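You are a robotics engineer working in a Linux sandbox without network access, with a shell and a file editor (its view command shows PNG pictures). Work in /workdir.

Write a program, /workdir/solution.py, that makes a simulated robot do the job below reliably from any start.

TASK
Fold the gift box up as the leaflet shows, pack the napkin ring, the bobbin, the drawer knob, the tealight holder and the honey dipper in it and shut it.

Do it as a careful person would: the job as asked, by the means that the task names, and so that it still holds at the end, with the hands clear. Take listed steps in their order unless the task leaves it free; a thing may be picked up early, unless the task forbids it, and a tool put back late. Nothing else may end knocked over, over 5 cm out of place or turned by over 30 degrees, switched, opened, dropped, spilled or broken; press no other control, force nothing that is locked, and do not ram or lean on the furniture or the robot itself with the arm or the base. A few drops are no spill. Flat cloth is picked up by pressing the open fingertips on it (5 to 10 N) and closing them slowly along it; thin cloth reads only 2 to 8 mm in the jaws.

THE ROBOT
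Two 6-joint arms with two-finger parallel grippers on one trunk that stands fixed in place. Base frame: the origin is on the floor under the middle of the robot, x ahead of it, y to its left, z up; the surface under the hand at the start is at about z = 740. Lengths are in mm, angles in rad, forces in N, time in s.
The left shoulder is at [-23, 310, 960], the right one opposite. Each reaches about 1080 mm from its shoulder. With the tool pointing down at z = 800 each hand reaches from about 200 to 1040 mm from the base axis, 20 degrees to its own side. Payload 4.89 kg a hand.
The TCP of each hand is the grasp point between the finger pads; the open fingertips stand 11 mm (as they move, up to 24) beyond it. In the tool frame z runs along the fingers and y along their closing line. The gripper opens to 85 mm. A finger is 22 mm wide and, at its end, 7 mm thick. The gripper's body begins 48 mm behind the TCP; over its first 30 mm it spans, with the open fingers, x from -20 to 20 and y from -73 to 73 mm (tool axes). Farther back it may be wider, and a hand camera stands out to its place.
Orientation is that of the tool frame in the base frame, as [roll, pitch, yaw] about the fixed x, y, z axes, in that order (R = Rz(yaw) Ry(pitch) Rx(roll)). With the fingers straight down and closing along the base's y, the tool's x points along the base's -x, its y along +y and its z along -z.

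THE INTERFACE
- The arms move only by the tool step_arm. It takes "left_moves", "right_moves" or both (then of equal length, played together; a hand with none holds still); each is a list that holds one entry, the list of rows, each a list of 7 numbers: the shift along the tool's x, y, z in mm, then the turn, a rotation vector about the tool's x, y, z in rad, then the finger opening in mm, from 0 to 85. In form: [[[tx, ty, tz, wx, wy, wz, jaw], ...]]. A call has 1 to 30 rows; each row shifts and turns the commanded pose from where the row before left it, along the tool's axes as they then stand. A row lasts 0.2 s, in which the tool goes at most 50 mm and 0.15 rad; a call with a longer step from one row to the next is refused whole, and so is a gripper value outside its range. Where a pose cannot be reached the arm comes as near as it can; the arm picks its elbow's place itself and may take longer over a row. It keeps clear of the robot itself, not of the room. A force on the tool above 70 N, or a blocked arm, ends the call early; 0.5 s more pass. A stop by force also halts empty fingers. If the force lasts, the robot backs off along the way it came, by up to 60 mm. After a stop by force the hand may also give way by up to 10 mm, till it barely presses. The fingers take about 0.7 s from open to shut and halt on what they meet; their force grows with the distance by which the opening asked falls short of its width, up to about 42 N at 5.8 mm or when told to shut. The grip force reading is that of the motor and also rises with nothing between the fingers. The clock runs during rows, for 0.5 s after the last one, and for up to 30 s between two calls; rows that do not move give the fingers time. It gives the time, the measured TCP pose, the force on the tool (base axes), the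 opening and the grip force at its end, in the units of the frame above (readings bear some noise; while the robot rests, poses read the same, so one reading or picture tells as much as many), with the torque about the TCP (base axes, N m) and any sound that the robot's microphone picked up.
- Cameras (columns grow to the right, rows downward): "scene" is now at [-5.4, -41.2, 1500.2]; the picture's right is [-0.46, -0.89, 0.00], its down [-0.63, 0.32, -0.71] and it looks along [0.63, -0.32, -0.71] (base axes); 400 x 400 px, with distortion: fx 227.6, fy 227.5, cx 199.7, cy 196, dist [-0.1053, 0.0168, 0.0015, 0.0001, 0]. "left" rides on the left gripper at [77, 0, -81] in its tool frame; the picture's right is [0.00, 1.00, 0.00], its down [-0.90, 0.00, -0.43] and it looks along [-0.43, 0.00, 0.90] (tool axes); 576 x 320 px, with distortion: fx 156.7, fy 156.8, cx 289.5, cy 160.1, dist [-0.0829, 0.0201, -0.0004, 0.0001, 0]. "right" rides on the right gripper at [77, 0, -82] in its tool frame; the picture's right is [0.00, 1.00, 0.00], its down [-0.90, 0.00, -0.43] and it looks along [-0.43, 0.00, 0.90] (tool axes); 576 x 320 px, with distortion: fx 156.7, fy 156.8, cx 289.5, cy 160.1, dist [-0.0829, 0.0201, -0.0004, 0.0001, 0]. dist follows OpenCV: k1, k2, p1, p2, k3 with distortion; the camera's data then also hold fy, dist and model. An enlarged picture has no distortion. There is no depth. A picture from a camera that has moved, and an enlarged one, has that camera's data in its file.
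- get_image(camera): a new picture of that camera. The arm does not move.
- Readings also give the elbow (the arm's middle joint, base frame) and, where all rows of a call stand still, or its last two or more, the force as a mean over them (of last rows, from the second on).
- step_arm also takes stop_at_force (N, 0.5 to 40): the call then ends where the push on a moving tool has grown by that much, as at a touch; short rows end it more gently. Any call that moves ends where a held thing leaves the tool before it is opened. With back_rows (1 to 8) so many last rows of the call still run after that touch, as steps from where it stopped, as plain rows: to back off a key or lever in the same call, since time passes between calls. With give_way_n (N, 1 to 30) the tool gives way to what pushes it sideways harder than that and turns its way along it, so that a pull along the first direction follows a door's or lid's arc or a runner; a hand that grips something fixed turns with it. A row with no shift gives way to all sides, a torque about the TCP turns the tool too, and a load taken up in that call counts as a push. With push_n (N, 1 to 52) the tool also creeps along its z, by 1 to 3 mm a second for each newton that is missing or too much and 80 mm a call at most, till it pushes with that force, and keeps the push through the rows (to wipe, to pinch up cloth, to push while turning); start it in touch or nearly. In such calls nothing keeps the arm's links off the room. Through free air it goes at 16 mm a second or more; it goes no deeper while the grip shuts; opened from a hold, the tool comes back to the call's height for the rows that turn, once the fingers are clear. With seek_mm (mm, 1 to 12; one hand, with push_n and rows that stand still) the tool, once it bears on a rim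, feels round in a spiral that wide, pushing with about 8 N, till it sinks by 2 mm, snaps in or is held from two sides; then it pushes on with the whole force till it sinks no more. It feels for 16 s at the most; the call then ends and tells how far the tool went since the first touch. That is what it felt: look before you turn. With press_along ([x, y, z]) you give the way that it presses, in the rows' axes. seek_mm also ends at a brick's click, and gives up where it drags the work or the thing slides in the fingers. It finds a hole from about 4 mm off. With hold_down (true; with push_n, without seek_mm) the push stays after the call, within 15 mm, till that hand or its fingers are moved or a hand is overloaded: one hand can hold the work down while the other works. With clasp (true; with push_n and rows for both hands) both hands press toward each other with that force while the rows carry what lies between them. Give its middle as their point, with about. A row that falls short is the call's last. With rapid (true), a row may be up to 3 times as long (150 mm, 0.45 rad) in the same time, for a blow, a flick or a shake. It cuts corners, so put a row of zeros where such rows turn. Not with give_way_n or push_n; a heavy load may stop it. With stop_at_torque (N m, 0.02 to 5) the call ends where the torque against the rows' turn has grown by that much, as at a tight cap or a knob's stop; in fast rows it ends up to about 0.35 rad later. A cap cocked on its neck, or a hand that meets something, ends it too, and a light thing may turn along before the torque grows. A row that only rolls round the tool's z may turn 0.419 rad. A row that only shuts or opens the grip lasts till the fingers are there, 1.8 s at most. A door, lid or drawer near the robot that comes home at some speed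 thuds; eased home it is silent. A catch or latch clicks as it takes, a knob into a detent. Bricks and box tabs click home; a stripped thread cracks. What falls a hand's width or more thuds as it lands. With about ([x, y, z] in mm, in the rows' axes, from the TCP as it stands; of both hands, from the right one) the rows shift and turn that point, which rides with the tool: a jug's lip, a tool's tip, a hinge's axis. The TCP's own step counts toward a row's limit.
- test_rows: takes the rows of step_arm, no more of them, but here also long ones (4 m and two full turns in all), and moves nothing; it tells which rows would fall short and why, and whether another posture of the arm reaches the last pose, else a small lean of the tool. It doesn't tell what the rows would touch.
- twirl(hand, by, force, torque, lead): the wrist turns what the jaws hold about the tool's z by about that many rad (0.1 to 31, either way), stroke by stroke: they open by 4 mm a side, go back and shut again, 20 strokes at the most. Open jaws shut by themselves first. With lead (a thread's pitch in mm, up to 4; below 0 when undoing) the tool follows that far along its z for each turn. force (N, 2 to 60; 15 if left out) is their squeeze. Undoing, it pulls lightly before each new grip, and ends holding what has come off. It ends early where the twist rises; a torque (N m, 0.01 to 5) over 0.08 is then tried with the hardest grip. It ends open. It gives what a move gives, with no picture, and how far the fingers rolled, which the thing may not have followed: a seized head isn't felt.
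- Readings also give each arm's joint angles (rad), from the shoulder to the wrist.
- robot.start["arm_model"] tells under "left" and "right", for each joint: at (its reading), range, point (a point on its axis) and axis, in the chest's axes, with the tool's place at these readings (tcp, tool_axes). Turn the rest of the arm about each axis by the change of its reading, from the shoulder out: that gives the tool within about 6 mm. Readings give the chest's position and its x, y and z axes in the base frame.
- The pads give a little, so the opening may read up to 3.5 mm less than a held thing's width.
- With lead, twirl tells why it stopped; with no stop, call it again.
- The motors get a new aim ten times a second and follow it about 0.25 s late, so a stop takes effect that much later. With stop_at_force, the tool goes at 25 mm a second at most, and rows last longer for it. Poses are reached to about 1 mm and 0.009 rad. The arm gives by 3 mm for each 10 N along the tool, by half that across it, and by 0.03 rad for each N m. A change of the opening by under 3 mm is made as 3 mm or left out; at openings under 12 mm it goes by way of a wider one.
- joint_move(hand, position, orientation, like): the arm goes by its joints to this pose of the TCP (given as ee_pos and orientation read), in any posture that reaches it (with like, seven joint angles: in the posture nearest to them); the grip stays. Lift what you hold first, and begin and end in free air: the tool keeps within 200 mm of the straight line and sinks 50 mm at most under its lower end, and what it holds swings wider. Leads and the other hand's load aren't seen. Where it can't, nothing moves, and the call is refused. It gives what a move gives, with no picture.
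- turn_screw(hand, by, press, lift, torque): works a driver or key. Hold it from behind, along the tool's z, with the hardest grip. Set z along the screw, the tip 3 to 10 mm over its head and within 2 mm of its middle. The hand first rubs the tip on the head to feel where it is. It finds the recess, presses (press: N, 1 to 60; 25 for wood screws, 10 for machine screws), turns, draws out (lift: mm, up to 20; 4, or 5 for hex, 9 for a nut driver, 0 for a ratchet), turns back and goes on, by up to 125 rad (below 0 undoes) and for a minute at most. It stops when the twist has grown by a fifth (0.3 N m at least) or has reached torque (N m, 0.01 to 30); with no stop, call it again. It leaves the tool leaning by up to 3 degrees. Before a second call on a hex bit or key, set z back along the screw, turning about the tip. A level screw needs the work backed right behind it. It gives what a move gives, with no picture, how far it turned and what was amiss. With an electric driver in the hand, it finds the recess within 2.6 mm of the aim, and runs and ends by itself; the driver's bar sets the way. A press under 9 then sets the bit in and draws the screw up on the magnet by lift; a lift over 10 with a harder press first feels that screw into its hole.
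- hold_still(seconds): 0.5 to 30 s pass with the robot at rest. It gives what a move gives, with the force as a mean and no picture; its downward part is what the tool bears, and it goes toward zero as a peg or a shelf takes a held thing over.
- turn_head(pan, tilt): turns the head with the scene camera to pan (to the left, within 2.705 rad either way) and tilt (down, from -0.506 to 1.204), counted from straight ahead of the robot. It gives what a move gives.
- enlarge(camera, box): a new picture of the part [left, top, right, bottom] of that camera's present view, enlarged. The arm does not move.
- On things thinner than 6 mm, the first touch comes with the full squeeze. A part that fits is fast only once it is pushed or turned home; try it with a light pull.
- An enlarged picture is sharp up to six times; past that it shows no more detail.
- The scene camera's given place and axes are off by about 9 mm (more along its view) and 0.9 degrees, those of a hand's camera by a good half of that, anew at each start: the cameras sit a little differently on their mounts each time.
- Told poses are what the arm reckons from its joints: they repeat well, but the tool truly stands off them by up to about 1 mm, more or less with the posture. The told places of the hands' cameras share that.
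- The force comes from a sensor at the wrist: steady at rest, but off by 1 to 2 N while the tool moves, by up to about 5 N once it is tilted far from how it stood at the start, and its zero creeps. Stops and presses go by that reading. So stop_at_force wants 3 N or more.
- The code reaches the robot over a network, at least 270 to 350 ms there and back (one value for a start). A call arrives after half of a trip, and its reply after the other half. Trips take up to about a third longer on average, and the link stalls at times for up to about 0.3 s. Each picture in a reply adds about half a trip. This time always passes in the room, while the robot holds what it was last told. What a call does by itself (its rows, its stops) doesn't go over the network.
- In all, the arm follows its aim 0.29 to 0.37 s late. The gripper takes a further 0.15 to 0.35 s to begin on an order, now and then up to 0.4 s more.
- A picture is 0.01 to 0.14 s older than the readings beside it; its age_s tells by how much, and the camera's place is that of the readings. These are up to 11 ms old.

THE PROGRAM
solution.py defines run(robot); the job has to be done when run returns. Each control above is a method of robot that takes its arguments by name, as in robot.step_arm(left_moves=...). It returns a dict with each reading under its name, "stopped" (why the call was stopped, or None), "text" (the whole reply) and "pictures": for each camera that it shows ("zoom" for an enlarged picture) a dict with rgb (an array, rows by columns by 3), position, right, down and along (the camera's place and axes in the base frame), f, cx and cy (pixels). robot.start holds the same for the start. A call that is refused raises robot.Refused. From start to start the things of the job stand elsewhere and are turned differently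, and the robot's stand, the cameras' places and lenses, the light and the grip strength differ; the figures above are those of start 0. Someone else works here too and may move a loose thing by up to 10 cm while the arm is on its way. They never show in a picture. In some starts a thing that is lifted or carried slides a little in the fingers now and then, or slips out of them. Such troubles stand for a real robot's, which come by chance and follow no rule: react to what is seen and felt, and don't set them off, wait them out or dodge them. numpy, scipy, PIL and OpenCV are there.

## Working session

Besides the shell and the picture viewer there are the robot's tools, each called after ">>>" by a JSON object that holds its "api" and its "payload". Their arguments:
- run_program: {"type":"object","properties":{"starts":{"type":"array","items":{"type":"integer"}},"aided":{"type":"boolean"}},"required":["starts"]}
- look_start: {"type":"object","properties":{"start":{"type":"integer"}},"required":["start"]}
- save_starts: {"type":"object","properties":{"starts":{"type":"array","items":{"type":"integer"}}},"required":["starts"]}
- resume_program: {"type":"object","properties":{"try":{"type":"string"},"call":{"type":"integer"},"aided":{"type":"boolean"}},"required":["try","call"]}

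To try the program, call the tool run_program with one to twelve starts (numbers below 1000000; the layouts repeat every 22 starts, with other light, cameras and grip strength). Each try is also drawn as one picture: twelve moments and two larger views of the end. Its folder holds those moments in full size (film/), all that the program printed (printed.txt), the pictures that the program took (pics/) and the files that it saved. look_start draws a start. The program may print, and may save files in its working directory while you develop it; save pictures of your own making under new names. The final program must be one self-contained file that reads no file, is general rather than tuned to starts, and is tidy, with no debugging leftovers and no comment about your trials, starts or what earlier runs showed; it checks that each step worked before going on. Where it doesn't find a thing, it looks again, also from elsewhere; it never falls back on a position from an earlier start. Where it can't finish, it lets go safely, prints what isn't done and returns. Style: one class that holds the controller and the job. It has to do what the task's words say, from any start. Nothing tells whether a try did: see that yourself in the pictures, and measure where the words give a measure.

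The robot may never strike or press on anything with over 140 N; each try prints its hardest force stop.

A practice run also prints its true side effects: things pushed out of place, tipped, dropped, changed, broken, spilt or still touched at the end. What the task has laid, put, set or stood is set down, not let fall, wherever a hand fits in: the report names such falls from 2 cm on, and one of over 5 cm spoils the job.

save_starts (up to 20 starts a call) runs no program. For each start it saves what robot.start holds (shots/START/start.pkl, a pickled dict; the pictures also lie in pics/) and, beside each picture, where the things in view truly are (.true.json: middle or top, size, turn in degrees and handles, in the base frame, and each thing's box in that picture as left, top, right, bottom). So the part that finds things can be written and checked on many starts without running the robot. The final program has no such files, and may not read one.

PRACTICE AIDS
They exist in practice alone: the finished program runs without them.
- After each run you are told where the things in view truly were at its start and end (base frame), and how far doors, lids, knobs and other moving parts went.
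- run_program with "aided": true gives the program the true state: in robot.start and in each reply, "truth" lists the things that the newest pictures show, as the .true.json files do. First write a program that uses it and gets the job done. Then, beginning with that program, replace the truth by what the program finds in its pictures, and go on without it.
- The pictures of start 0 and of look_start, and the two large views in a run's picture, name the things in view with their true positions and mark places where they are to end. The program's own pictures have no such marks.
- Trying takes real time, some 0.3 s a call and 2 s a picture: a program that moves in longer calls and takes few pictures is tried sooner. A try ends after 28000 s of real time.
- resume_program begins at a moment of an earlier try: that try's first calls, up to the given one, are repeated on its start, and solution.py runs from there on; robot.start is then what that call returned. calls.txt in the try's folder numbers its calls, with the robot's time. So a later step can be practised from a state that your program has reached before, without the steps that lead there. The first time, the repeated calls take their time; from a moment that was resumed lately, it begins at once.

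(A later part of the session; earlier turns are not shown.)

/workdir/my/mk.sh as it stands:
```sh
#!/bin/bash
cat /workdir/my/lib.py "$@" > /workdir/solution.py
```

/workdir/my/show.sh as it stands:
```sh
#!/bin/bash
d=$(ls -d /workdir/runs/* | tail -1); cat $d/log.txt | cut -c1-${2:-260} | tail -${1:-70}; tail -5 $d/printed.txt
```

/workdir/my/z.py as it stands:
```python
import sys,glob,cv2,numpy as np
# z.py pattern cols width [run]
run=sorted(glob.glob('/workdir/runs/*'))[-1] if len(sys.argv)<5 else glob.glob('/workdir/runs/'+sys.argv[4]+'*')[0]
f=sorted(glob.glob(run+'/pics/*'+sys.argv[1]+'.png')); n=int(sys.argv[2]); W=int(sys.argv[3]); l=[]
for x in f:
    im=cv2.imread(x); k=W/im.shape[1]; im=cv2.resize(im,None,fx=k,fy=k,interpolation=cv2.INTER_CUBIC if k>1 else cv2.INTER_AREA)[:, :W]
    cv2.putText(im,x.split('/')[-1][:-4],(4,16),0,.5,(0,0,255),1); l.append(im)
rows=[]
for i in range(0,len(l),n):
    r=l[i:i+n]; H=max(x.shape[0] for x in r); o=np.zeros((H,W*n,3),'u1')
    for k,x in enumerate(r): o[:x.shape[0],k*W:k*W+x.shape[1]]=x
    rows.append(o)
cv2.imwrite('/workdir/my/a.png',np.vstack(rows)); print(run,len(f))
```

>>> {"api": "resume_program", "payload": {"try": "052_start15", "call": 202, "aided": true}}

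```text
start 15: the program ran to its end; ended at 501 s after 16 calls; force stops 0; side effects: gift box front is still touched; gift box lid is still touched; picture: runs/053_start15/film.png
truly, at the start (base frame, mm): gift box middle [572.0, -210.0, 741.0], turned 2.0 degrees; napkin ring middle [588.0, -507.0, 751.0], turned -19.0 degrees; gift box inside top [572.0, -208.0, 743.0], turned 2.0 degrees; bobbin middle [582.0, -606.0, 752.0], turned -6.0 degrees; drawer knob middle [480.0, -468.0, 752.0], turned -158.0 degrees; tealight holder middle [787.0, -406.0, 751.0], turned -83.0 degrees; honey dipper middle [879.0, -550.0, 751.0], turned -16.0 degrees; gift box left front ear middle [457.0, -342.0, 741.0], turned to -0.0 degrees (shut 90.0, open 0.0); gift box back wall middle [567.0, -84.0, 741.0], turned to -0.0 degrees (shut 90.0, open 0.0); gift box lid middle [563.0, 36.0, 741.0], turned to 0.0 degrees (shut 90.0, open 0.0); gift box inner wall middle [579.0, -390.0, 741.0], turned to 0.0 degrees (shut 90.0, open 0.0); gift box left lid wing middle [452.0, 35.0, 741.0], turned to 0.0 degrees (shut 90.0, open 0.0); gift box left back ear middle [447.0, -90.0, 741.0], turned to 0.0 degrees (shut 90.0, open 0.0); gift box right lid wing middle [673.0, 44.0, 741.0], turned to 0.0 degrees (shut 90.0, open 0.0); gift box right back ear middle [688.0, -80.0, 741.0], turned to 0.0 degrees (shut 90.0, open 0.0); gift box wall top middle [578.0, -363.0, 741.0], turned to 0.0 degrees (shut 90.0, open 0.0)
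truly, at the end (base frame, mm): gift box middle [523.0, -82.0, 742.0], turned -3.0 degrees; gift box inside top [524.0, -81.0, 743.0], turned -3.0 degrees; drawer knob middle [480.0, -468.0, 752.0], turned -158.0 degrees; tealight holder middle [787.0, -406.0, 751.0], turned -83.0 degrees; gift box wall top middle [519.0, -181.0, 789.0], turned to 93.5 degrees (shut 90.0, open 0.0); gift box front wall middle [519.0, -184.0, 766.0], turned to 89.4 degrees (shut 90.0, open 0.0); gift box inner wall middle [519.0, -177.0, 766.0], turned to 85.7 degrees (shut 90.0, open 0.0); gift box lid flap middle [526.0, -41.0, 946.0], turned to 99.5 degrees (shut 90.0, open 0.0); gift box lid middle [528.0, 13.0, 867.0], turned to 63.0 degrees (shut 90.0, open 0.0); gift box right lid wing middle [619.0, -10.0, 863.0], turned to 91.2 degrees (shut 90.0, open 0.0); gift box left lid wing middle [435.0, -1.0, 863.0], turned to 89.9 degrees (shut 90.0, open 0.0); gift box left side middle [428.0, -78.0, 766.0], turned to 91.4 degrees (shut 90.0, open 0.0); gift box right side middle [620.0, -87.0, 766.0], turned to 89.7 degrees (shut 90.0, open 0.0); gift box back wall middle [529.0, 35.0, 760.0], turned to 49.7 degrees (shut 90.0, open 0.0); gift box right back ear middle [598.0, 12.0, 766.0], turned to 90.2 degrees (shut 90.0, open 0.0); gift box left back ear middle [459.0, 20.0, 765.0], turned to 88.7 degrees (shut 90.0, open 0.0)
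truly, parts that move: gift box left front ear turns from 90 (shut) to 0 (open) degrees: -0 at the start, -0 to -0 on the way, -0 at the end; gift box back wall turns from 90 (shut) to 0 (open) degrees: -0 at the start, -0 to 90.6 on the way, 49.7 at the end; gift box lid turns from 90 (shut) to 0 (open) degrees: 0 at the start, 0 to 74.2 on the way, 63 at the end; gift box inner wall turns from 90 (shut) to 0 (open) degrees: 0 at the start, 0 to 85.7 on the way, 85.7 at the end; gift box left lid wing turns from 90 (shut) to 0 (open) degrees: 0 at the start, 0 to 89.9 on the way, 89.9 at the end; gift box left back ear turns from 90 (shut) to 0 (open) degrees: 0 at the start, 0 to 88.8 on the way, 88.7 at the end; gift box right lid wing turns from 90 (shut) to 0 (open) degrees: 0 at the start, 0 to 91.2 on the way, 91.2 at the end; gift box right back ear turns from 90 (shut) to 0 (open) degrees: 0 at the start, 0 to 90.3 on the way, 90.2 at the end
```

```bash
cd /workdir; my/show.sh; python3 my/z.py zoom 4 400
```

```text
a55      #4 487.8 L [  0.8 250.5 189.3] F [2.2 6.7 8.9] j0/16 R [   0.1 -127.9   55.7] F [ 2.4 -1.6  1.2] j0/16 box [-0.1 -4.4] -3.0 0 WT=94 FW=90 IW=86 flap=100 lid=64 RW=91 LW=90 LS=91 RS=90 RBE=90 LBE=89 tab [7.4 0. ]
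a62      #6 490.3 L [  0.4 227.3 200.7] F [0.9 2.5 1.1] j0/16 R [  -0.5 -126.8   55.2] F [1.4 1.  0.2] j0/19 box [-0.2 -2.4] -3.0 0 WT=94 FW=90 IW=86 flap=100 lid=70 RW=91 LW=90 LS=91 BW=1 RS=90 RBE=90 LBE=89 tab [7.4 0.2]
a70      #8 492.2 L [ -0.2 200.6 213.2] F [1.2 1.8 2.2] j0/16 R [  -0.4 -126.8   55.1] F [1.6 1.2 0.1] j0/16 box [-1.2 -1.4] -3.0 0 WT=94 FW=89 IW=86 flap=100 lid=72 RW=91 LW=90 LS=91 BW=8 RS=90 RBE=90 LBE=89 tab [7.4 0.2]
a78      #10 494.2 L [ -0.1 171.9 221. ] F [1.8 2.3 1.7] j0/16 R [  -0.5 -126.7   55.1] F [ 1.5  1.8 -0.1] j0/16 box [-0.2 -1.4] -3.0 0 WT=94 FW=89 IW=86 flap=100 lid=74 RW=91 LW=90 LS=91 BW=14 RS=90 RBE=90 LBE=89 tab [7.4 0.2]
a86      #12 496.2 L [ -0.3 141.7 225.1] F [1.3 2.2 0.9] j0/16 R [  -0.5 -126.7   55.1] F [1.5 1.6 0.2] j0/19 box [-0.2 -1.4] -3.0 0 WT=94 FW=89 IW=86 flap=100 lid=74 RW=91 LW=90 LS=91 BW=23 RS=90 RBE=90 LBE=89 tab [7.4 0.2]
a95      #14 498.1 L [ -0.4 112.9 225.3] F [ 0.4  1.1 -0.7] j0/16 R [  -0.5 -126.6   55.1] F [ 1.3  1.6 -0.1] j0/19 box [-1.2 -1.4] -3.0 0 WT=94 FW=89 IW=86 flap=100 lid=63 RW=91 LW=90 LS=91 BW=42 RS=90 RBE=90 LBE=89 tab [7.4 0.2]
a105     #16 500.1 L [ -0.4  84.3 219.7] F [ 0.8  2.  -0.1] j0/20 R [  -0.5 -126.7   55.1] F [1.3 1.8 0.2] j0/19 box [-1.2 -1.4] -3.0 0 WT=94 FW=89 IW=86 flap=100 lid=63 RW=91 LW=90 LS=91 BW=50 RS=90 RBE=90 LBE=89 tab [7.4 0.2]
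/workdir/runs/053_start15 7
```

View /workdir/my/a.png

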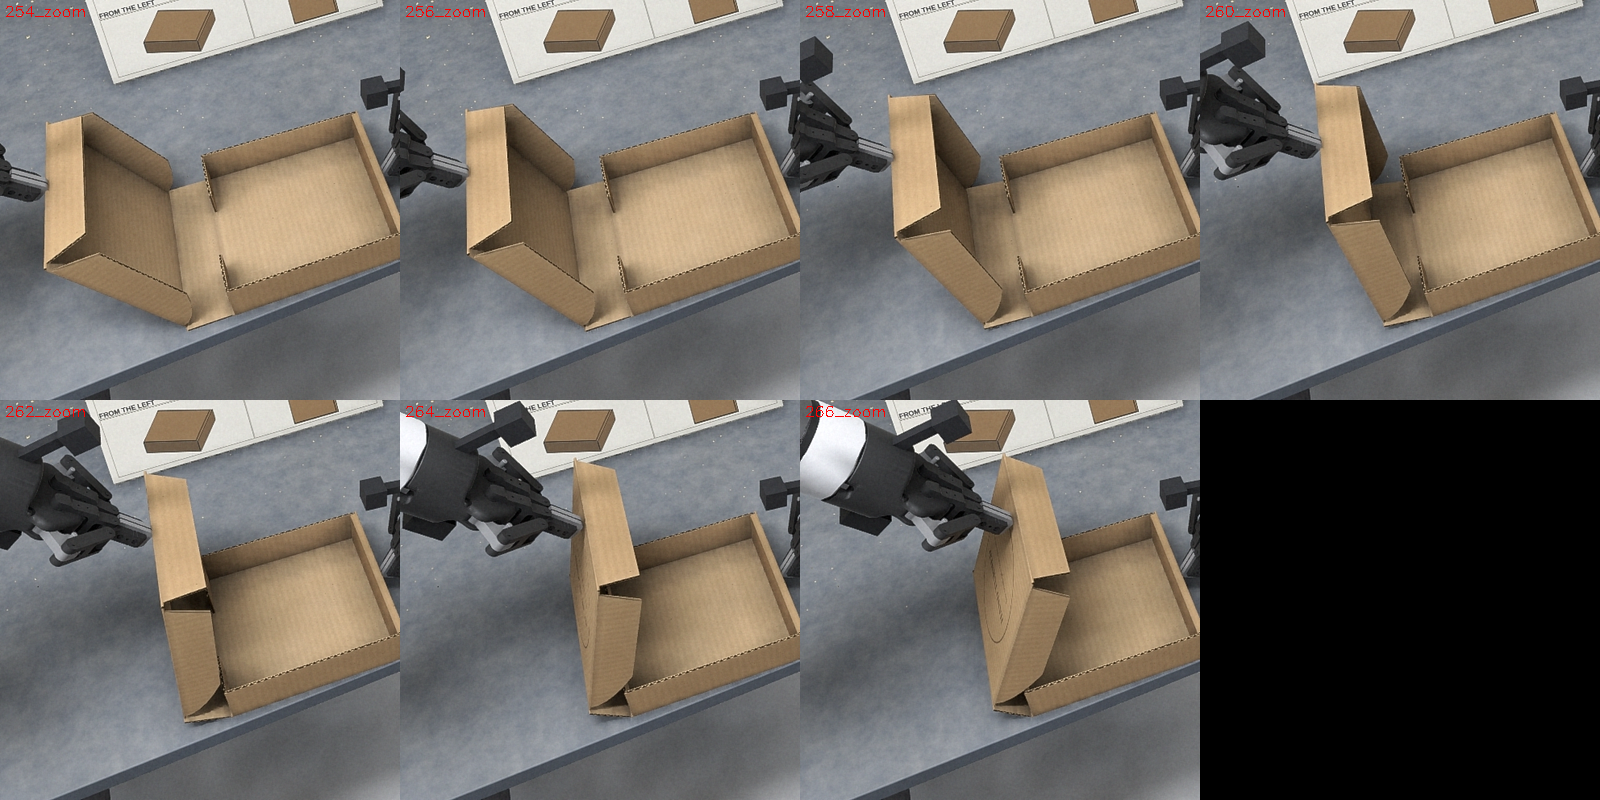

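```bash
cd /workdir; ls; ls src; wc -l src/*.py; cat src/mk.sh; cat my/show.sh; cat my/z.py
```

```text
__pycache__
log.txt
my
pics
runs
shots
solution.py
src
start0
a_head.py
b_motion.py
c_fold.py
dev.py
mk.sh
mock.py
t1.py
t2.py
x1.py
x10.py
x11.py
x12.py
x13.py
x14.py
x15.py
x16.py
x2.py
x3.py
x4.py
x5.py
x6.py
x7.py
x8.py
x9.py
  190 src/a_head.py
  288 src/b_motion.py
  204 src/c_fold.py
   55 src/dev.py
   28 src/mock.py
    6 src/t1.py
    8 src/t2.py
   24 src/x1.py
   10 src/x10.py
    8 src/x11.py
   16 src/x12.py
   31 src/x13.py
   41 src/x14.py
   19 src/x15.py
   12 src/x16.py
   34 src/x2.py
   26 src/x3.py
   37 src/x4.py
   49 src/x5.py
   54 src/x6.py
   11 src/x7.py
    9 src/x8.py
   19 src/x9.py
 1179 total
#!/bin/bash
cd /workdir/src; cat a_head.py b_motion.py $(ls c_*.py d_*.py e_*.py 2>/dev/null) dev.py "$@" > /workdir/solution.py; python3 -m py_compile /workdir/solution.py
#!/bin/bash
d=$(ls -d /workdir/runs/* | tail -1); cat $d/log.txt | cut -c1-${2:-260} | tail -${1:-70}; tail -5 $d/printed.txt
import sys,glob,cv2,numpy as np
# z.py pattern cols width [run]
run=sorted(glob.glob('/workdir/runs/*'))[-1] if len(sys.argv)<5 else glob.glob('/workdir/runs/'+sys.argv[4]+'*')[0]
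f=sorted(glob.glob(run+'/pics/*'+sys.argv[1]+'.png')); n=int(sys.argv[2]); W=int(sys.argv[3]); l=[]
for x in f:
    im=cv2.imread(x); k=W/im.shape[1]; im=cv2.resize(im,None,fx=k,fy=k,interpolation=cv2.INTER_CUBIC if k>1 else cv2.INTER_AREA)[:, :W]
    cv2.putText(im,x.split('/')[-1][:-4],(4,16),0,.5,(0,0,255),1); l.append(im)
rows=[]
for i in range(0,len(l),n):
    r=l[i:i+n]; H=max(x.shape[0] for x in r); o=np.zeros((H,W*n,3),'u1')
    for k,x in enumerate(r): o[:x.shape[0],k*W:k*W+x.shape[1]]=x
    rows.append(o)
cv2.imwrite('/workdir/my/a.png',np.vstack(rows)); print(run,len(f))
```

```bash
cd /workdir/src; cat a_head.py; cat b_motion.py
```

```text
"""Folds a mailer box from its flat blank, packs five wooden things in it and shuts it.

Lengths are in mm. The box's frame has its origin under the middle of the base, x toward the right
side (away from the robot), y toward the lid and z up. A pose is (TCP, tool axes, opening).
"""
import functools
import itertools
import re

import cv2
import numpy as np
from scipy.optimize import least_squares
from scipy.spatial.transform import Rotation

HANDS = ("left", "right")
OTHER = {"left": "right", "right": "left"}
SIDE = {"left": -1, "right": 1}
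X, Y, UP = np.eye(3)
JOINT_LOW = np.array([-2.967, -1.658, 0.035, -1.152, 0.3, -3.054])
JOINT_HIGH = np.array([2.967, 1.955, 2.862, 4.765, 2.85, 3.054])
TIP = 23.8      # from the TCP to the end of the shut fingers
CARD = 3.0


def mirrored(outline):
    return [(-x, y) for x, y in outline]


def symmetric(half):
    return half + mirrored(half)[::-1]


# The blank: for each panel its parent, a point of its crease, the way it lies from there, and its outline.
FRONT_EAR = [(99.5, -98), (99.5, -156.5), (133, -156.5), (145, -140), (145, -98)]
BACK_EAR = [(99.5, 98), (99.5, 152), (133, 152), (145, 136), (145, 98)]
WALL = [(96.5, -98), (145, -98), (145, 98), (96.5, 98)]
WING = [(92, 156), (108, 163), (122, 178), (130, 200), (130, 325), (92, 340)]
PANELS = {
    "base": (None, (0, 0), (0, 1), symmetric([(96.5, -101.7), (96.5, 101.7)])),
    "right side": ("base", (96.5, 0), (1, 0), WALL),
    "left side": ("base", (-96.5, 0), (-1, 0), mirrored(WALL)),
    "right front ear": ("right side", (120, -98), (0, -1), FRONT_EAR),
    "left front ear": ("left side", (-120, -98), (0, -1), mirrored(FRONT_EAR)),
    "right back ear": ("right side", (120, 98), (0, 1), BACK_EAR),
    "left back ear": ("left side", (-120, 98), (0, 1), mirrored(BACK_EAR)),
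    "front wall": ("base", (0, -101.7), (0, -1), symmetric([(96.5, -101.7), (96.5, -149.5)])),
    "wall top": ("front wall", (0, -149.5), (0, -1), symmetric([(93, -149.5), (93, -156.2)])),
    "inner wall": ("wall top", (0, -156.2), (0, -1), symmetric([(93, -156.2), (93, -203)])),
    "back wall": ("base", (0, 101.7), (0, 1), symmetric([(96.5, 101.7), (96.5, 149.6)])),
    "lid": ("back wall", (0, 149.6), (0, 1), symmetric([(92, 149.6), (92, 342.6)])),
    "right lid wing": ("lid", (92, 250), (1, 0), WING),
    "left lid wing": ("lid", (-92, 250), (-1, 0), mirrored(WING)),
    "lid flap": ("lid", (0, 342.6), (0, 1), symmetric([(90, 342.6), (78, 382)])),
}


class Trouble(Exception):
    """A step could not be done."""


def unit(v):
    v = np.asarray(v, float)
    return v / np.linalg.norm(v, axis=-1, keepdims=True)


def sin(degrees):
    return np.sin(np.radians(degrees))


def cos(degrees):
    return np.cos(np.radians(degrees))


def turn(axis, degrees):
    return Rotation.from_rotvec(np.asarray(axis, float) * np.radians(degrees)).as_matrix()


def tool_axes(z, x=None, y=None):
    """Tool axes with the fingers along z, and x or y as near as can be to the one given."""
    z = unit(z)
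    x = unit(np.cross(y, z)) if x is None else unit(x - z * (x @ z))
    return np.column_stack([x, np.cross(z, x), z])


def leaning(toward, tilt, spin=0):
    """Tool axes for a hand that leans toward a level direction; at spin 0 its camera is on top."""
    return tool_axes(-cos(tilt) * UP - sin(tilt) * toward, x=sin(tilt) * UP - cos(tilt) * toward) @ turn(UP, spin)


def tip_length(jaw):
    return np.interp(jaw, [0, 20, 40, 60, 72, 85], [TIP, 24.1, 22.7, 18.9, 15.5, 10.8])


def touching(point, axes, way=-UP):
    """The pose in which the shut fingers' foremost edge, seen along way, is at the point."""
    corner = axes @ (np.clip(5 * way @ axes, -1, 1) * [11, 7, 0] + [0, 0, TIP])
    return point - corner, axes, 0


def raised(pose, height):
    return (pose[0] + height * UP, *pose[1:])


def panel_frames(folds):
    """For each panel the turn and shift that take it from the flat blank to its place in the box's frame."""
    frames = {None: (np.eye(3), np.zeros(3))}
    for name, (parent, crease, way, _) in PANELS.items():
        rotation, shift = frames[parent]
        own = turn([way[1], -way[0], 0], folds.get(name, 0))
        crease = np.array([*crease, CARD / 2])
        frames[name] = rotation @ own, shift + rotation @ (crease - own @ crease)
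    return frames


def outline_of(name, frames, level=CARD / 2):
    rotation, shift = frames[name]
    return np.array([(x, y, level) for x, y in PANELS[name][3]]) @ rotation.T + shift


def shoulder(hand):
    return np.array([60.0, -420.0 * SIDE[hand], 960.0])


def joints_for(hand, poses):
    """Joint angles with the elbow up for each pose; NaN where it is out of reach."""
    side = SIDE[hand]
    place, axes = np.array([p[0] for p in poses]), np.array([p[1] for p in poses])
    along = axes[:, :, 2]
    wrist = place - 242 * along - shoulder(hand)
    with np.errstate(invalid="ignore"):
        pan = np.arctan2(wrist[:, 1], wrist[:, 0]) - np.arcsin(134 * side / np.hypot(wrist[:, 0], wrist[:, 1]))
        out = np.outer(np.cos(pan), X) + np.outer(np.sin(pan), Y)
        across = np.cross(UP, out)
        link = unit(np.cross(along, across))
        far, high = ((wrist - 100 * link) * out).sum(1), (wrist - 100 * link)[:, 2]
        elbow = np.arccos((far ** 2 + high ** 2 - 425 ** 2 - 392 ** 2) / (2 * 425 * 392))
    lift = np.arctan2(far, high) - np.arctan2(392 * np.sin(elbow), 425 + 392 * np.cos(elbow))
    pitch = (lift + elbow + np.arctan2(link[:, 2], (link * out).sum(1)) + 1.3) % (2 * np.pi) - 1.3
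    yaw = np.arccos(np.clip(side * (along * across).sum(1), -1, 1))
    roll = side * np.arctan2((link * axes[:, :, 1]).sum(1), -(link * axes[:, :, 0]).sum(1))
    return np.column_stack([side * pan, lift, elbow, pitch, yaw, roll])


RADII = np.array([60, 50, 55, 38, 40, 40, 40, 40, 27, 24, 19, 16, 16, 11, 11], float)
GRIPPER, FINGERS = 7, 13    # where these parts begin among an arm's capsules


def arm_shape(hand, q, jaw=0):
    """TCP, tool axes and the ends of the capsules that enclose the arm, for each row of joint angles."""
    side, q = SIDE[hand], np.atleast_2d(q)[:, :, None]
    out = np.cos(side * q[:, 0]) * X + np.sin(side * q[:, 0]) * Y
    across = side * np.cross(UP, out)
    upper, fore = (np.sin(a) * out + np.cos(a) * UP for a in (q[:, 1], q[:, 1] + q[:, 2]))
    pitch = q[:, 3] - q[:, 1] - q[:, 2]
    link = np.cos(pitch) * out + np.sin(pitch) * UP
    z = np.cos(q[:, 4]) * across + np.sin(q[:, 4]) * (np.sin(pitch) * out - np.cos(pitch) * UP)
    x = side * np.cross(link, z) * np.sin(q[:, 5]) - link * np.cos(q[:, 5])
    y = np.cross(z, x)
    root = shoulder(hand) + 138 * across
    elbow = root - 131 * across + 425 * upper
    first = elbow + 392 * fore
    second = first + 127 * across
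    wrist = second + 100 * link
    tcp = wrist + 242 * z
    half, tip = np.reshape(jaw, (-1, 1)) / 2, np.reshape(tip_length(jaw), (-1, 1))

    def at(a, b, c):
        return tcp + a * x + b * y + c * z
    ends = [(root - 100 * across, root + 20 * across), (root, root + 400 * upper),
            (elbow + 20 * across, elbow + 140 * across), (elbow, first), (first - 20 * across, second),
            (second - 10 * link, wrist + 10 * link), (wrist - 20 * z, wrist + 100 * z),
            (at(0, 0, -142), at(0, 0, -88)), (at(45, 0, -108), at(81, 0, -99)),
            (at(-38, -12, -106), at(-38, 12, -106)), (at(0, -47, -66), at(0, 47, -66))]
    ends += [(at(0, k * (half + 14), tip - 47), at(0, k * (48 + half / 4), -62)) for k in (-1, 1)]
    ends += [(at(0, k * (half + 1), tip - 10), at(0, k * (half + 6), tip - 40)) for k in (-1, 1)]
    return tcp, np.stack([x, y, z], -1), np.array(ends).transpose(2, 0, 1, 3)


def gaps(ends, radii, others, other_radii):
    """Least gap between two sets of capsules, (..., n, 2, 3) and (..., m, 2, 3)."""
    a, b = ends[..., :, None, :, :], others[..., None, :, :, :]
    u, v, w = a[..., 1, :] - a[..., 0, :], b[..., 1, :] - b[..., 0, :], a[..., 0, :] - b[..., 0, :]
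    uu, vv, uv, uw, vw = (np.einsum("...i,...i", p, q) for p, q in ((u, u), (v, v), (u, v), (u, w), (v, w)))
    s = np.clip((uv * vw - uw * vv) / (uu * vv - uv * uv + 1e-3), 0, 1)
    t = np.clip((uv * s + vw) / (vv + 1e-6), 0, 1)
    s = np.clip((uv * t - uw) / (uu + 1e-6), 0, 1)
    apart = np.linalg.norm(w + u * s[..., None] - v * t[..., None], axis=-1)
    return (apart - radii[:, None] - other_radii).min((-1, -2))


class GiftBoxJob:
    """The controller of both arms, what it knows of the table, and the job."""

    def __init__(self, robot):
        self.robot = robot
        self.reading = robot.start
        self.aim = {hand: self.pose(hand) for hand in HANDS}
        self.holder = None
        self.table = 740.0
        self.origin, self.axes = np.zeros(3), np.eye(3)
        self.folds = dict.fromkeys(PANELS, 0.0)
        self.edge = None
        self.things = []

    # ----- readings and moves -----

    def pose(self, hand):
        axes = Rotation.from_euler("xyz", self.reading[hand + "_orientation"]).as_matrix()
        return np.array(self.reading[hand + "_ee_pos"]), axes, float(np.clip(self.reading[hand + "_opening"], 0, 85))

    def force(self, hand):
        return np.array(self.reading[hand + "_wrist_force"])

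    def resync(self, hand):
        self.aim[hand] = (*self.pose(hand)[:2], self.aim[hand][2])

    def call(self, control, **arguments):
        reply = getattr(self.robot, control)(**arguments)
        if "left_ee_pos" in reply:
            self.reading = reply
        return reply

    def at(self, x, y, z):
        return self.origin + self.axes @ [x, y, z]

    def play(self, paths, **options):
        """Sends one row for each pose of each hand's path; returns why the robot stopped, if it did."""
        length = max(map(len, paths.values()))
        paths = {hand: path + path[-1:] * (length - len(path)) for hand, path in paths.items()}
        if self.holder in paths:
            self.holder = None
        first = 0
        while first < length:
            moves = {}
            for hand, path in paths.items():
                rows = []
                for pose in path[first:first + 30]:
                    place, axes, _ = self.aim[hand]
                    twist = Rotation.from_matrix(axes.T @ pose[1]).as_rotvec()
                    rows.append([float(v) for v in (*(pose[0] - place) @ axes, *twist, pose[2])])
                    self.aim[hand] = pose
                moves[hand + "_moves"] = [rows]
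            reply = self.call("step_arm", **moves, **options)
            stop, short = reply["stopped"], re.search("out of reach|f[ae]ll short", reply["text"])
            if not stop and not short:
                first += 30
                continue
            for hand in paths:
                self.resync(hand)
            if short:
                raise Trouble("a hand could not reach its place")
            if "left the tool" not in stop or options.get("rapid"):
                return stop
            first += int(re.search(r"row (\d+)", stop)[1]) - 1
            for hand, path in paths.items():
                lead = self.path(self.aim[hand], [path[first]], 12)[:-1]
                if lead:
                    self.play({hand: lead})
        return None

    def path(self, start, poses, step):
        """The poses with others between them, so that no row is longer than step."""
        path = []
        for pose in poses:
            twist = Rotation.from_matrix(start[1].T @ pose[1]).as_rotvec()
            rows = max(1, int(np.ceil(max(np.linalg.norm(pose[0] - start[0]) / step, np.linalg.norm(twist) / 0.14))))
            for k in np.arange(1, rows + 1) / rows:
                path.append((start[0] + k * (pose[0] - start[0]),
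                             start[1] @ Rotation.from_rotvec(k * twist).as_matrix(), pose[2]))
            start = pose
        return path

    def stroke(self, hand, *legs, **options):
        """Moves a hand along legs, each the longest row and then the poses to go through."""
        path, start = [], self.aim[hand]
        for step, *poses in legs:
            path += self.path(start, poses, step)
            start = path[-1]
        return self.play({hand: path}, **options)

    # ----- keeping clear -----

    def obstacles(self, *states):
        """Capsules along the edges of the raised panels, as they are and in further states of the folds."""
        ends = [np.zeros((2, 3))]
        for state in ({}, *states):
            frames = panel_frames({**self.folds, **state})
            for name in PANELS:
                corners = outline_of(name, frames)
                if corners[:, 2].max() > 8:
                    corners = corners @ self.axes.T + self.origin
                    ends += list(np.stack([corners, np.roll(corners, 1, 0)], 1))
                    if name == "lid":
                        ends += [corners[[0, 2]], corners[[1, 3]]]
        return np.unique(np.round(ends), axis=0)

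    def room(self, q, ends, obstacles=None):
        """How far each posture stays from joint stops, the arm itself, its stand, the table and what is on it."""
        low = ends[..., 2] - RADII[:, None]
        stand = np.maximum(ends[..., 0] - RADII[:, None] - 160, low - 797)
        rooms = [400 * np.minimum(q - JOINT_LOW, JOINT_HIGH - q).min(1), 100 * q[:, 2] - 10,
                 stand[:, 3:].min((1, 2)), low[:, :FINGERS - 2].min((1, 2)) - self.table,
                 gaps(ends[:, 6:11], RADII[6:11], ends[:, [0, 1, 3]], RADII[[0, 1, 3]])]
        if self.edge is not None:
            depth = ends @ self.edge[0] - self.edge[1]
            rooms.append((360 + 0.3 * (ends[..., 2] - self.table) - depth - RADII[:, None])[:, 3:].min((1, 2)) + self.beside_leaflet)
        if obstacles is not None:
            rooms.append(gaps(ends[:, GRIPPER:], RADII[GRIPPER:], obstacles, np.full(len(obstacles), 2.0)))
        return np.nan_to_num(np.min(rooms, 0), nan=-99)

    def course(self, hand, stops, jaw):
        """Joint angles and shapes, row by row, through joint-space stops, easing in and out of each leg."""
        rows = []
        for a, b in zip(stops, stops[1:]):
            tcp, axes, _ = arm_shape(hand, np.linspace(a, b, 9))
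            twist = Rotation.from_matrix(axes[:-1].transpose(0, 2, 1) @ axes[1:]).magnitude().max()
            span = 8 * max(np.linalg.norm(np.diff(tcp, axis=0), axis=1).max() / 100, twist / 0.42)
            count = int(np.ceil(max(1.25 * span, np.sqrt(4 * span), 1)))
            speed = np.minimum(1, 5 * np.minimum(np.arange(count) + 0.5, np.arange(count)[::-1] + 0.5) / count)
            rows += list(a + np.outer(np.cumsum(speed) / speed.sum(), b - a))
        return np.array(rows)

    def is_free(self, courses, standing, jaws, obstacles):
        """Whether the hands can follow these courses at the same time while the rest stand as given."""
        length = max(map(len, courses.values()))
        shapes, least = {}, []
        for hand in HANDS:
            q = np.vstack([standing[hand], *courses.get(hand, [])])
            q = np.column_stack([np.interp(np.arange(0, length + 0.1, 1 / 3), range(len(q)), c) for c in q.T])
            shapes[hand] = arm_shape(hand, q, jaws[hand])[2]
            if hand in courses:
                tips = shapes[hand][:, FINGERS:, 0, 2].min(1) - self.table - 45
                least.append(np.minimum(self.room(q, shapes[hand], obstacles), tips))
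        least.append(gaps(shapes["left"], RADII, shapes["right"], RADII))
        return all(room.min() >= min(14, room[0] - 2, room[-1] - 2) for room in least)

    def route(self, hand, standing, goal, jaws, obstacles):
        """A free course for one hand, straight or by way of one other posture."""
        start = standing[hand]
        middle = (start + goal) / 2
        ways = [[start, goal]]
        for back, pan, blend in itertools.product((0.2, 0.45, 0.8), (0, -0.3, -0.7, 0.3), (middle, start, goal)):
            ways.append([start, np.r_[(middle + [pan, -back, 0.3 * back, -0.7 * back, 0, 0])[:5], blend[5]], goal])
        for way in ways:
            course = self.course(hand, way, jaws[hand])
            if self.is_free({hand: course}, standing, jaws, obstacles):
                return course
        return None

    def resting(self, hand):
        """A pose high on the hand's own side, out of the other hand's way and of the head's sight."""
        return np.array([400, -560.0 * SIDE[hand], 1060]), tool_axes(-UP, y=Y), self.aim[hand][2]

    def travel(self, goals):
        """Takes hands through free air to their goal poses, together where they can."""
        if self.holder in goals:
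            self.let_go()
        obstacles = self.obstacles()
        jaws = {hand: max(self.aim[hand][2], goals.get(hand, self.aim[hand])[2]) for hand in HANDS}
        start = {hand: joints_for(hand, [self.pose(hand)])[0] for hand in HANDS}
        ends = {hand: joints_for(hand, [pose])[0] for hand, pose in goals.items()}
        if any(np.isnan(q).any() for q in ends.values()):
            raise Trouble("a place is out of reach")
        stages = [{hand: self.course(hand, [start[hand], q], jaws[hand]) for hand, q in ends.items()}]
        if not self.is_free(stages[0], start, jaws, obstacles):
            orders = [[(hand, ends[hand]) for hand in order] for order in itertools.permutations(ends)]
            for hand in HANDS:
                if hand != self.holder and OTHER[hand] in ends:
                    aside = (hand, joints_for(hand, [self.resting(hand)])[0])
                    orders.append([aside, (OTHER[hand], ends[OTHER[hand]]), (hand, ends.get(hand, aside[1]))])
            for order in orders:
                standing, stages = dict(start), []
                for hand, q in order:
                    course = self.route(hand, standing, q, jaws, obstacles)
                    if course is None:
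                        break
                    stages.append({hand: course})
                    standing[hand] = q
                else:
                    break
            else:
                raise Trouble("there is no free way for the arms")
        for stage in stages:
            paths = {}
            for hand, course in stage.items():
                tcp, axes, _ = arm_shape(hand, np.vstack([course, course[-1]]))
                paths[hand] = [(*pose, goals.get(hand, self.aim[hand])[2]) for pose in zip(tcp, axes)]
            stop = self.play(paths, rapid=True)
            if stop:
                raise Trouble("a move was stopped: " + stop)
            for hand in stage:
                if np.linalg.norm(self.pose(hand)[0] - self.aim[hand][0]) > 2:
                    self.resync(hand)

    # ----- one hand holds, the other works -----

    def hover(self, pose, height=75):
        """The pose lifted until the fingertips are that high over the table."""
        tip = pose[0][2] + tip_length(pose[2]) * pose[1][2, 2] - (11 * abs(pose[1][2, 0]) + (7 + pose[2] / 2) * abs(pose[1][2, 1]))
        return raised(pose, max(0, self.table + height - tip))

    def let_go(self):
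        hand = self.holder
        if hand:
            self.resync(hand)
            self.stroke(hand, (30, raised(self.hover(self.aim[hand]), 10)))
            self.resync(hand)

    def press(self, hand, force):
        place, axes, jaw = self.aim[hand]
        self.play({hand: [self.aim[hand]] * 3}, push_n=force, hold_down=True, press_along=[float(v) for v in -UP @ axes])
        self.resync(hand)
        self.holder = hand
        if self.force(hand)[2] < 0.5 * force - 4:
            raise Trouble("the holding hand found nothing to press on")

    def holds(self, spots, headings=range(0, 360, 20), tilts=(25, 35, 45)):
        return [touching(self.at(*spot), leaning(self.axes @ [cos(heading), sin(heading), 0], tilt, spin))
                for spot, heading, tilt, spin in itertools.product(spots, headings, tilts, (0, 35, -35, 90, -90, 180))]

    def plan(self, ways, holds, sweeps=(), hands=HANDS):
        """Chooses a way to work (a list of poses), the hand for it, and a pose in which the other holds."""
        best, obstacles = (0, None), self.obstacles(*sweeps)
        for hand in hands:
            other = OTHER[hand]
            now = {h: joints_for(h, [self.pose(h)])[0] for h in HANDS}
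            works = []
            for index, way in enumerate(ways):
                q = joints_for(hand, way)
                shape = arm_shape(hand, q, [pose[2] for pose in way])[2]
                room = self.room(q, shape).min() - 100 * (np.ptp(q[:, 5]) > 2)
                if room > 0:
                    works.append((index, shape, room, np.abs(q[0] - now[hand]).max()))
            if not works:
                continue
            options = list(holds)
            if self.holder == other and min(np.linalg.norm(self.spot - self.contact(p)) for p in holds) < 12:
                options.append(self.pose(other)[:2] + (0,))
            q, q_above = joints_for(other, options), joints_for(other, [self.hover(p, 85) for p in options])
            shape, above = arm_shape(other, q)[2], arm_shape(other, q_above)[2]
            room = np.minimum(self.room(q, shape), self.room(q_above, above))
            keep = np.flatnonzero(room > 0)
            if not len(keep):
                continue
            room = np.minimum(room[keep], self.room(q[keep], shape[keep], obstacles) + 8)
            effort = np.where(keep < len(holds), 3 + np.abs(q[keep] - now[other]).max(1), 0)
            for index, work, work_room, work_effort in works:
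                apart = gaps(shape[keep, None], RADII, work[None], RADII).min(1) - 6
                apart = np.minimum(apart, gaps(above[keep], RADII, work[:1], RADII) - 6)
                least = np.minimum(np.minimum(room, apart), work_room)
                score = np.where(least > 0, np.minimum(least, 24) + 20 - effort - work_effort, 0)
                if score.max() > best[0]:
                    k = keep[score.argmax()]
                    best = (score.max(), (hand, index, options[k] if k < len(holds) else None))
                    self.note = least[score.argmax()]
        if best[1] is None:
            raise Trouble("the two hands find no room to work together")
        return best[1]

    @staticmethod
    def contact(pose):
        """Where shut fingers in this pose touch a level face."""
        return 2 * pose[0] - touching(pose[0], pose[1])[0]

    def set_up(self, ways, spots, force, sweeps=(), **limits):
        """Puts one hand down on the box and the other at the first pose of a way; returns that hand and way."""
        hand, index, hold = self.plan(ways, self.holds(spots, **limits), sweeps)
        other, goals = OTHER[hand], {hand: ways[index][0]}
        if hold:
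            goals[other] = self.hover(hold, 85)
        self.travel(goals)
        if hold:
            self.stroke(other, (40, raised(hold, 14)), (10, raised(hold, 2)))
            self.spot = self.contact(hold)
        if hold or self.force(other)[2] < force - 8:
            self.press(other, force)
        return hand, index
```

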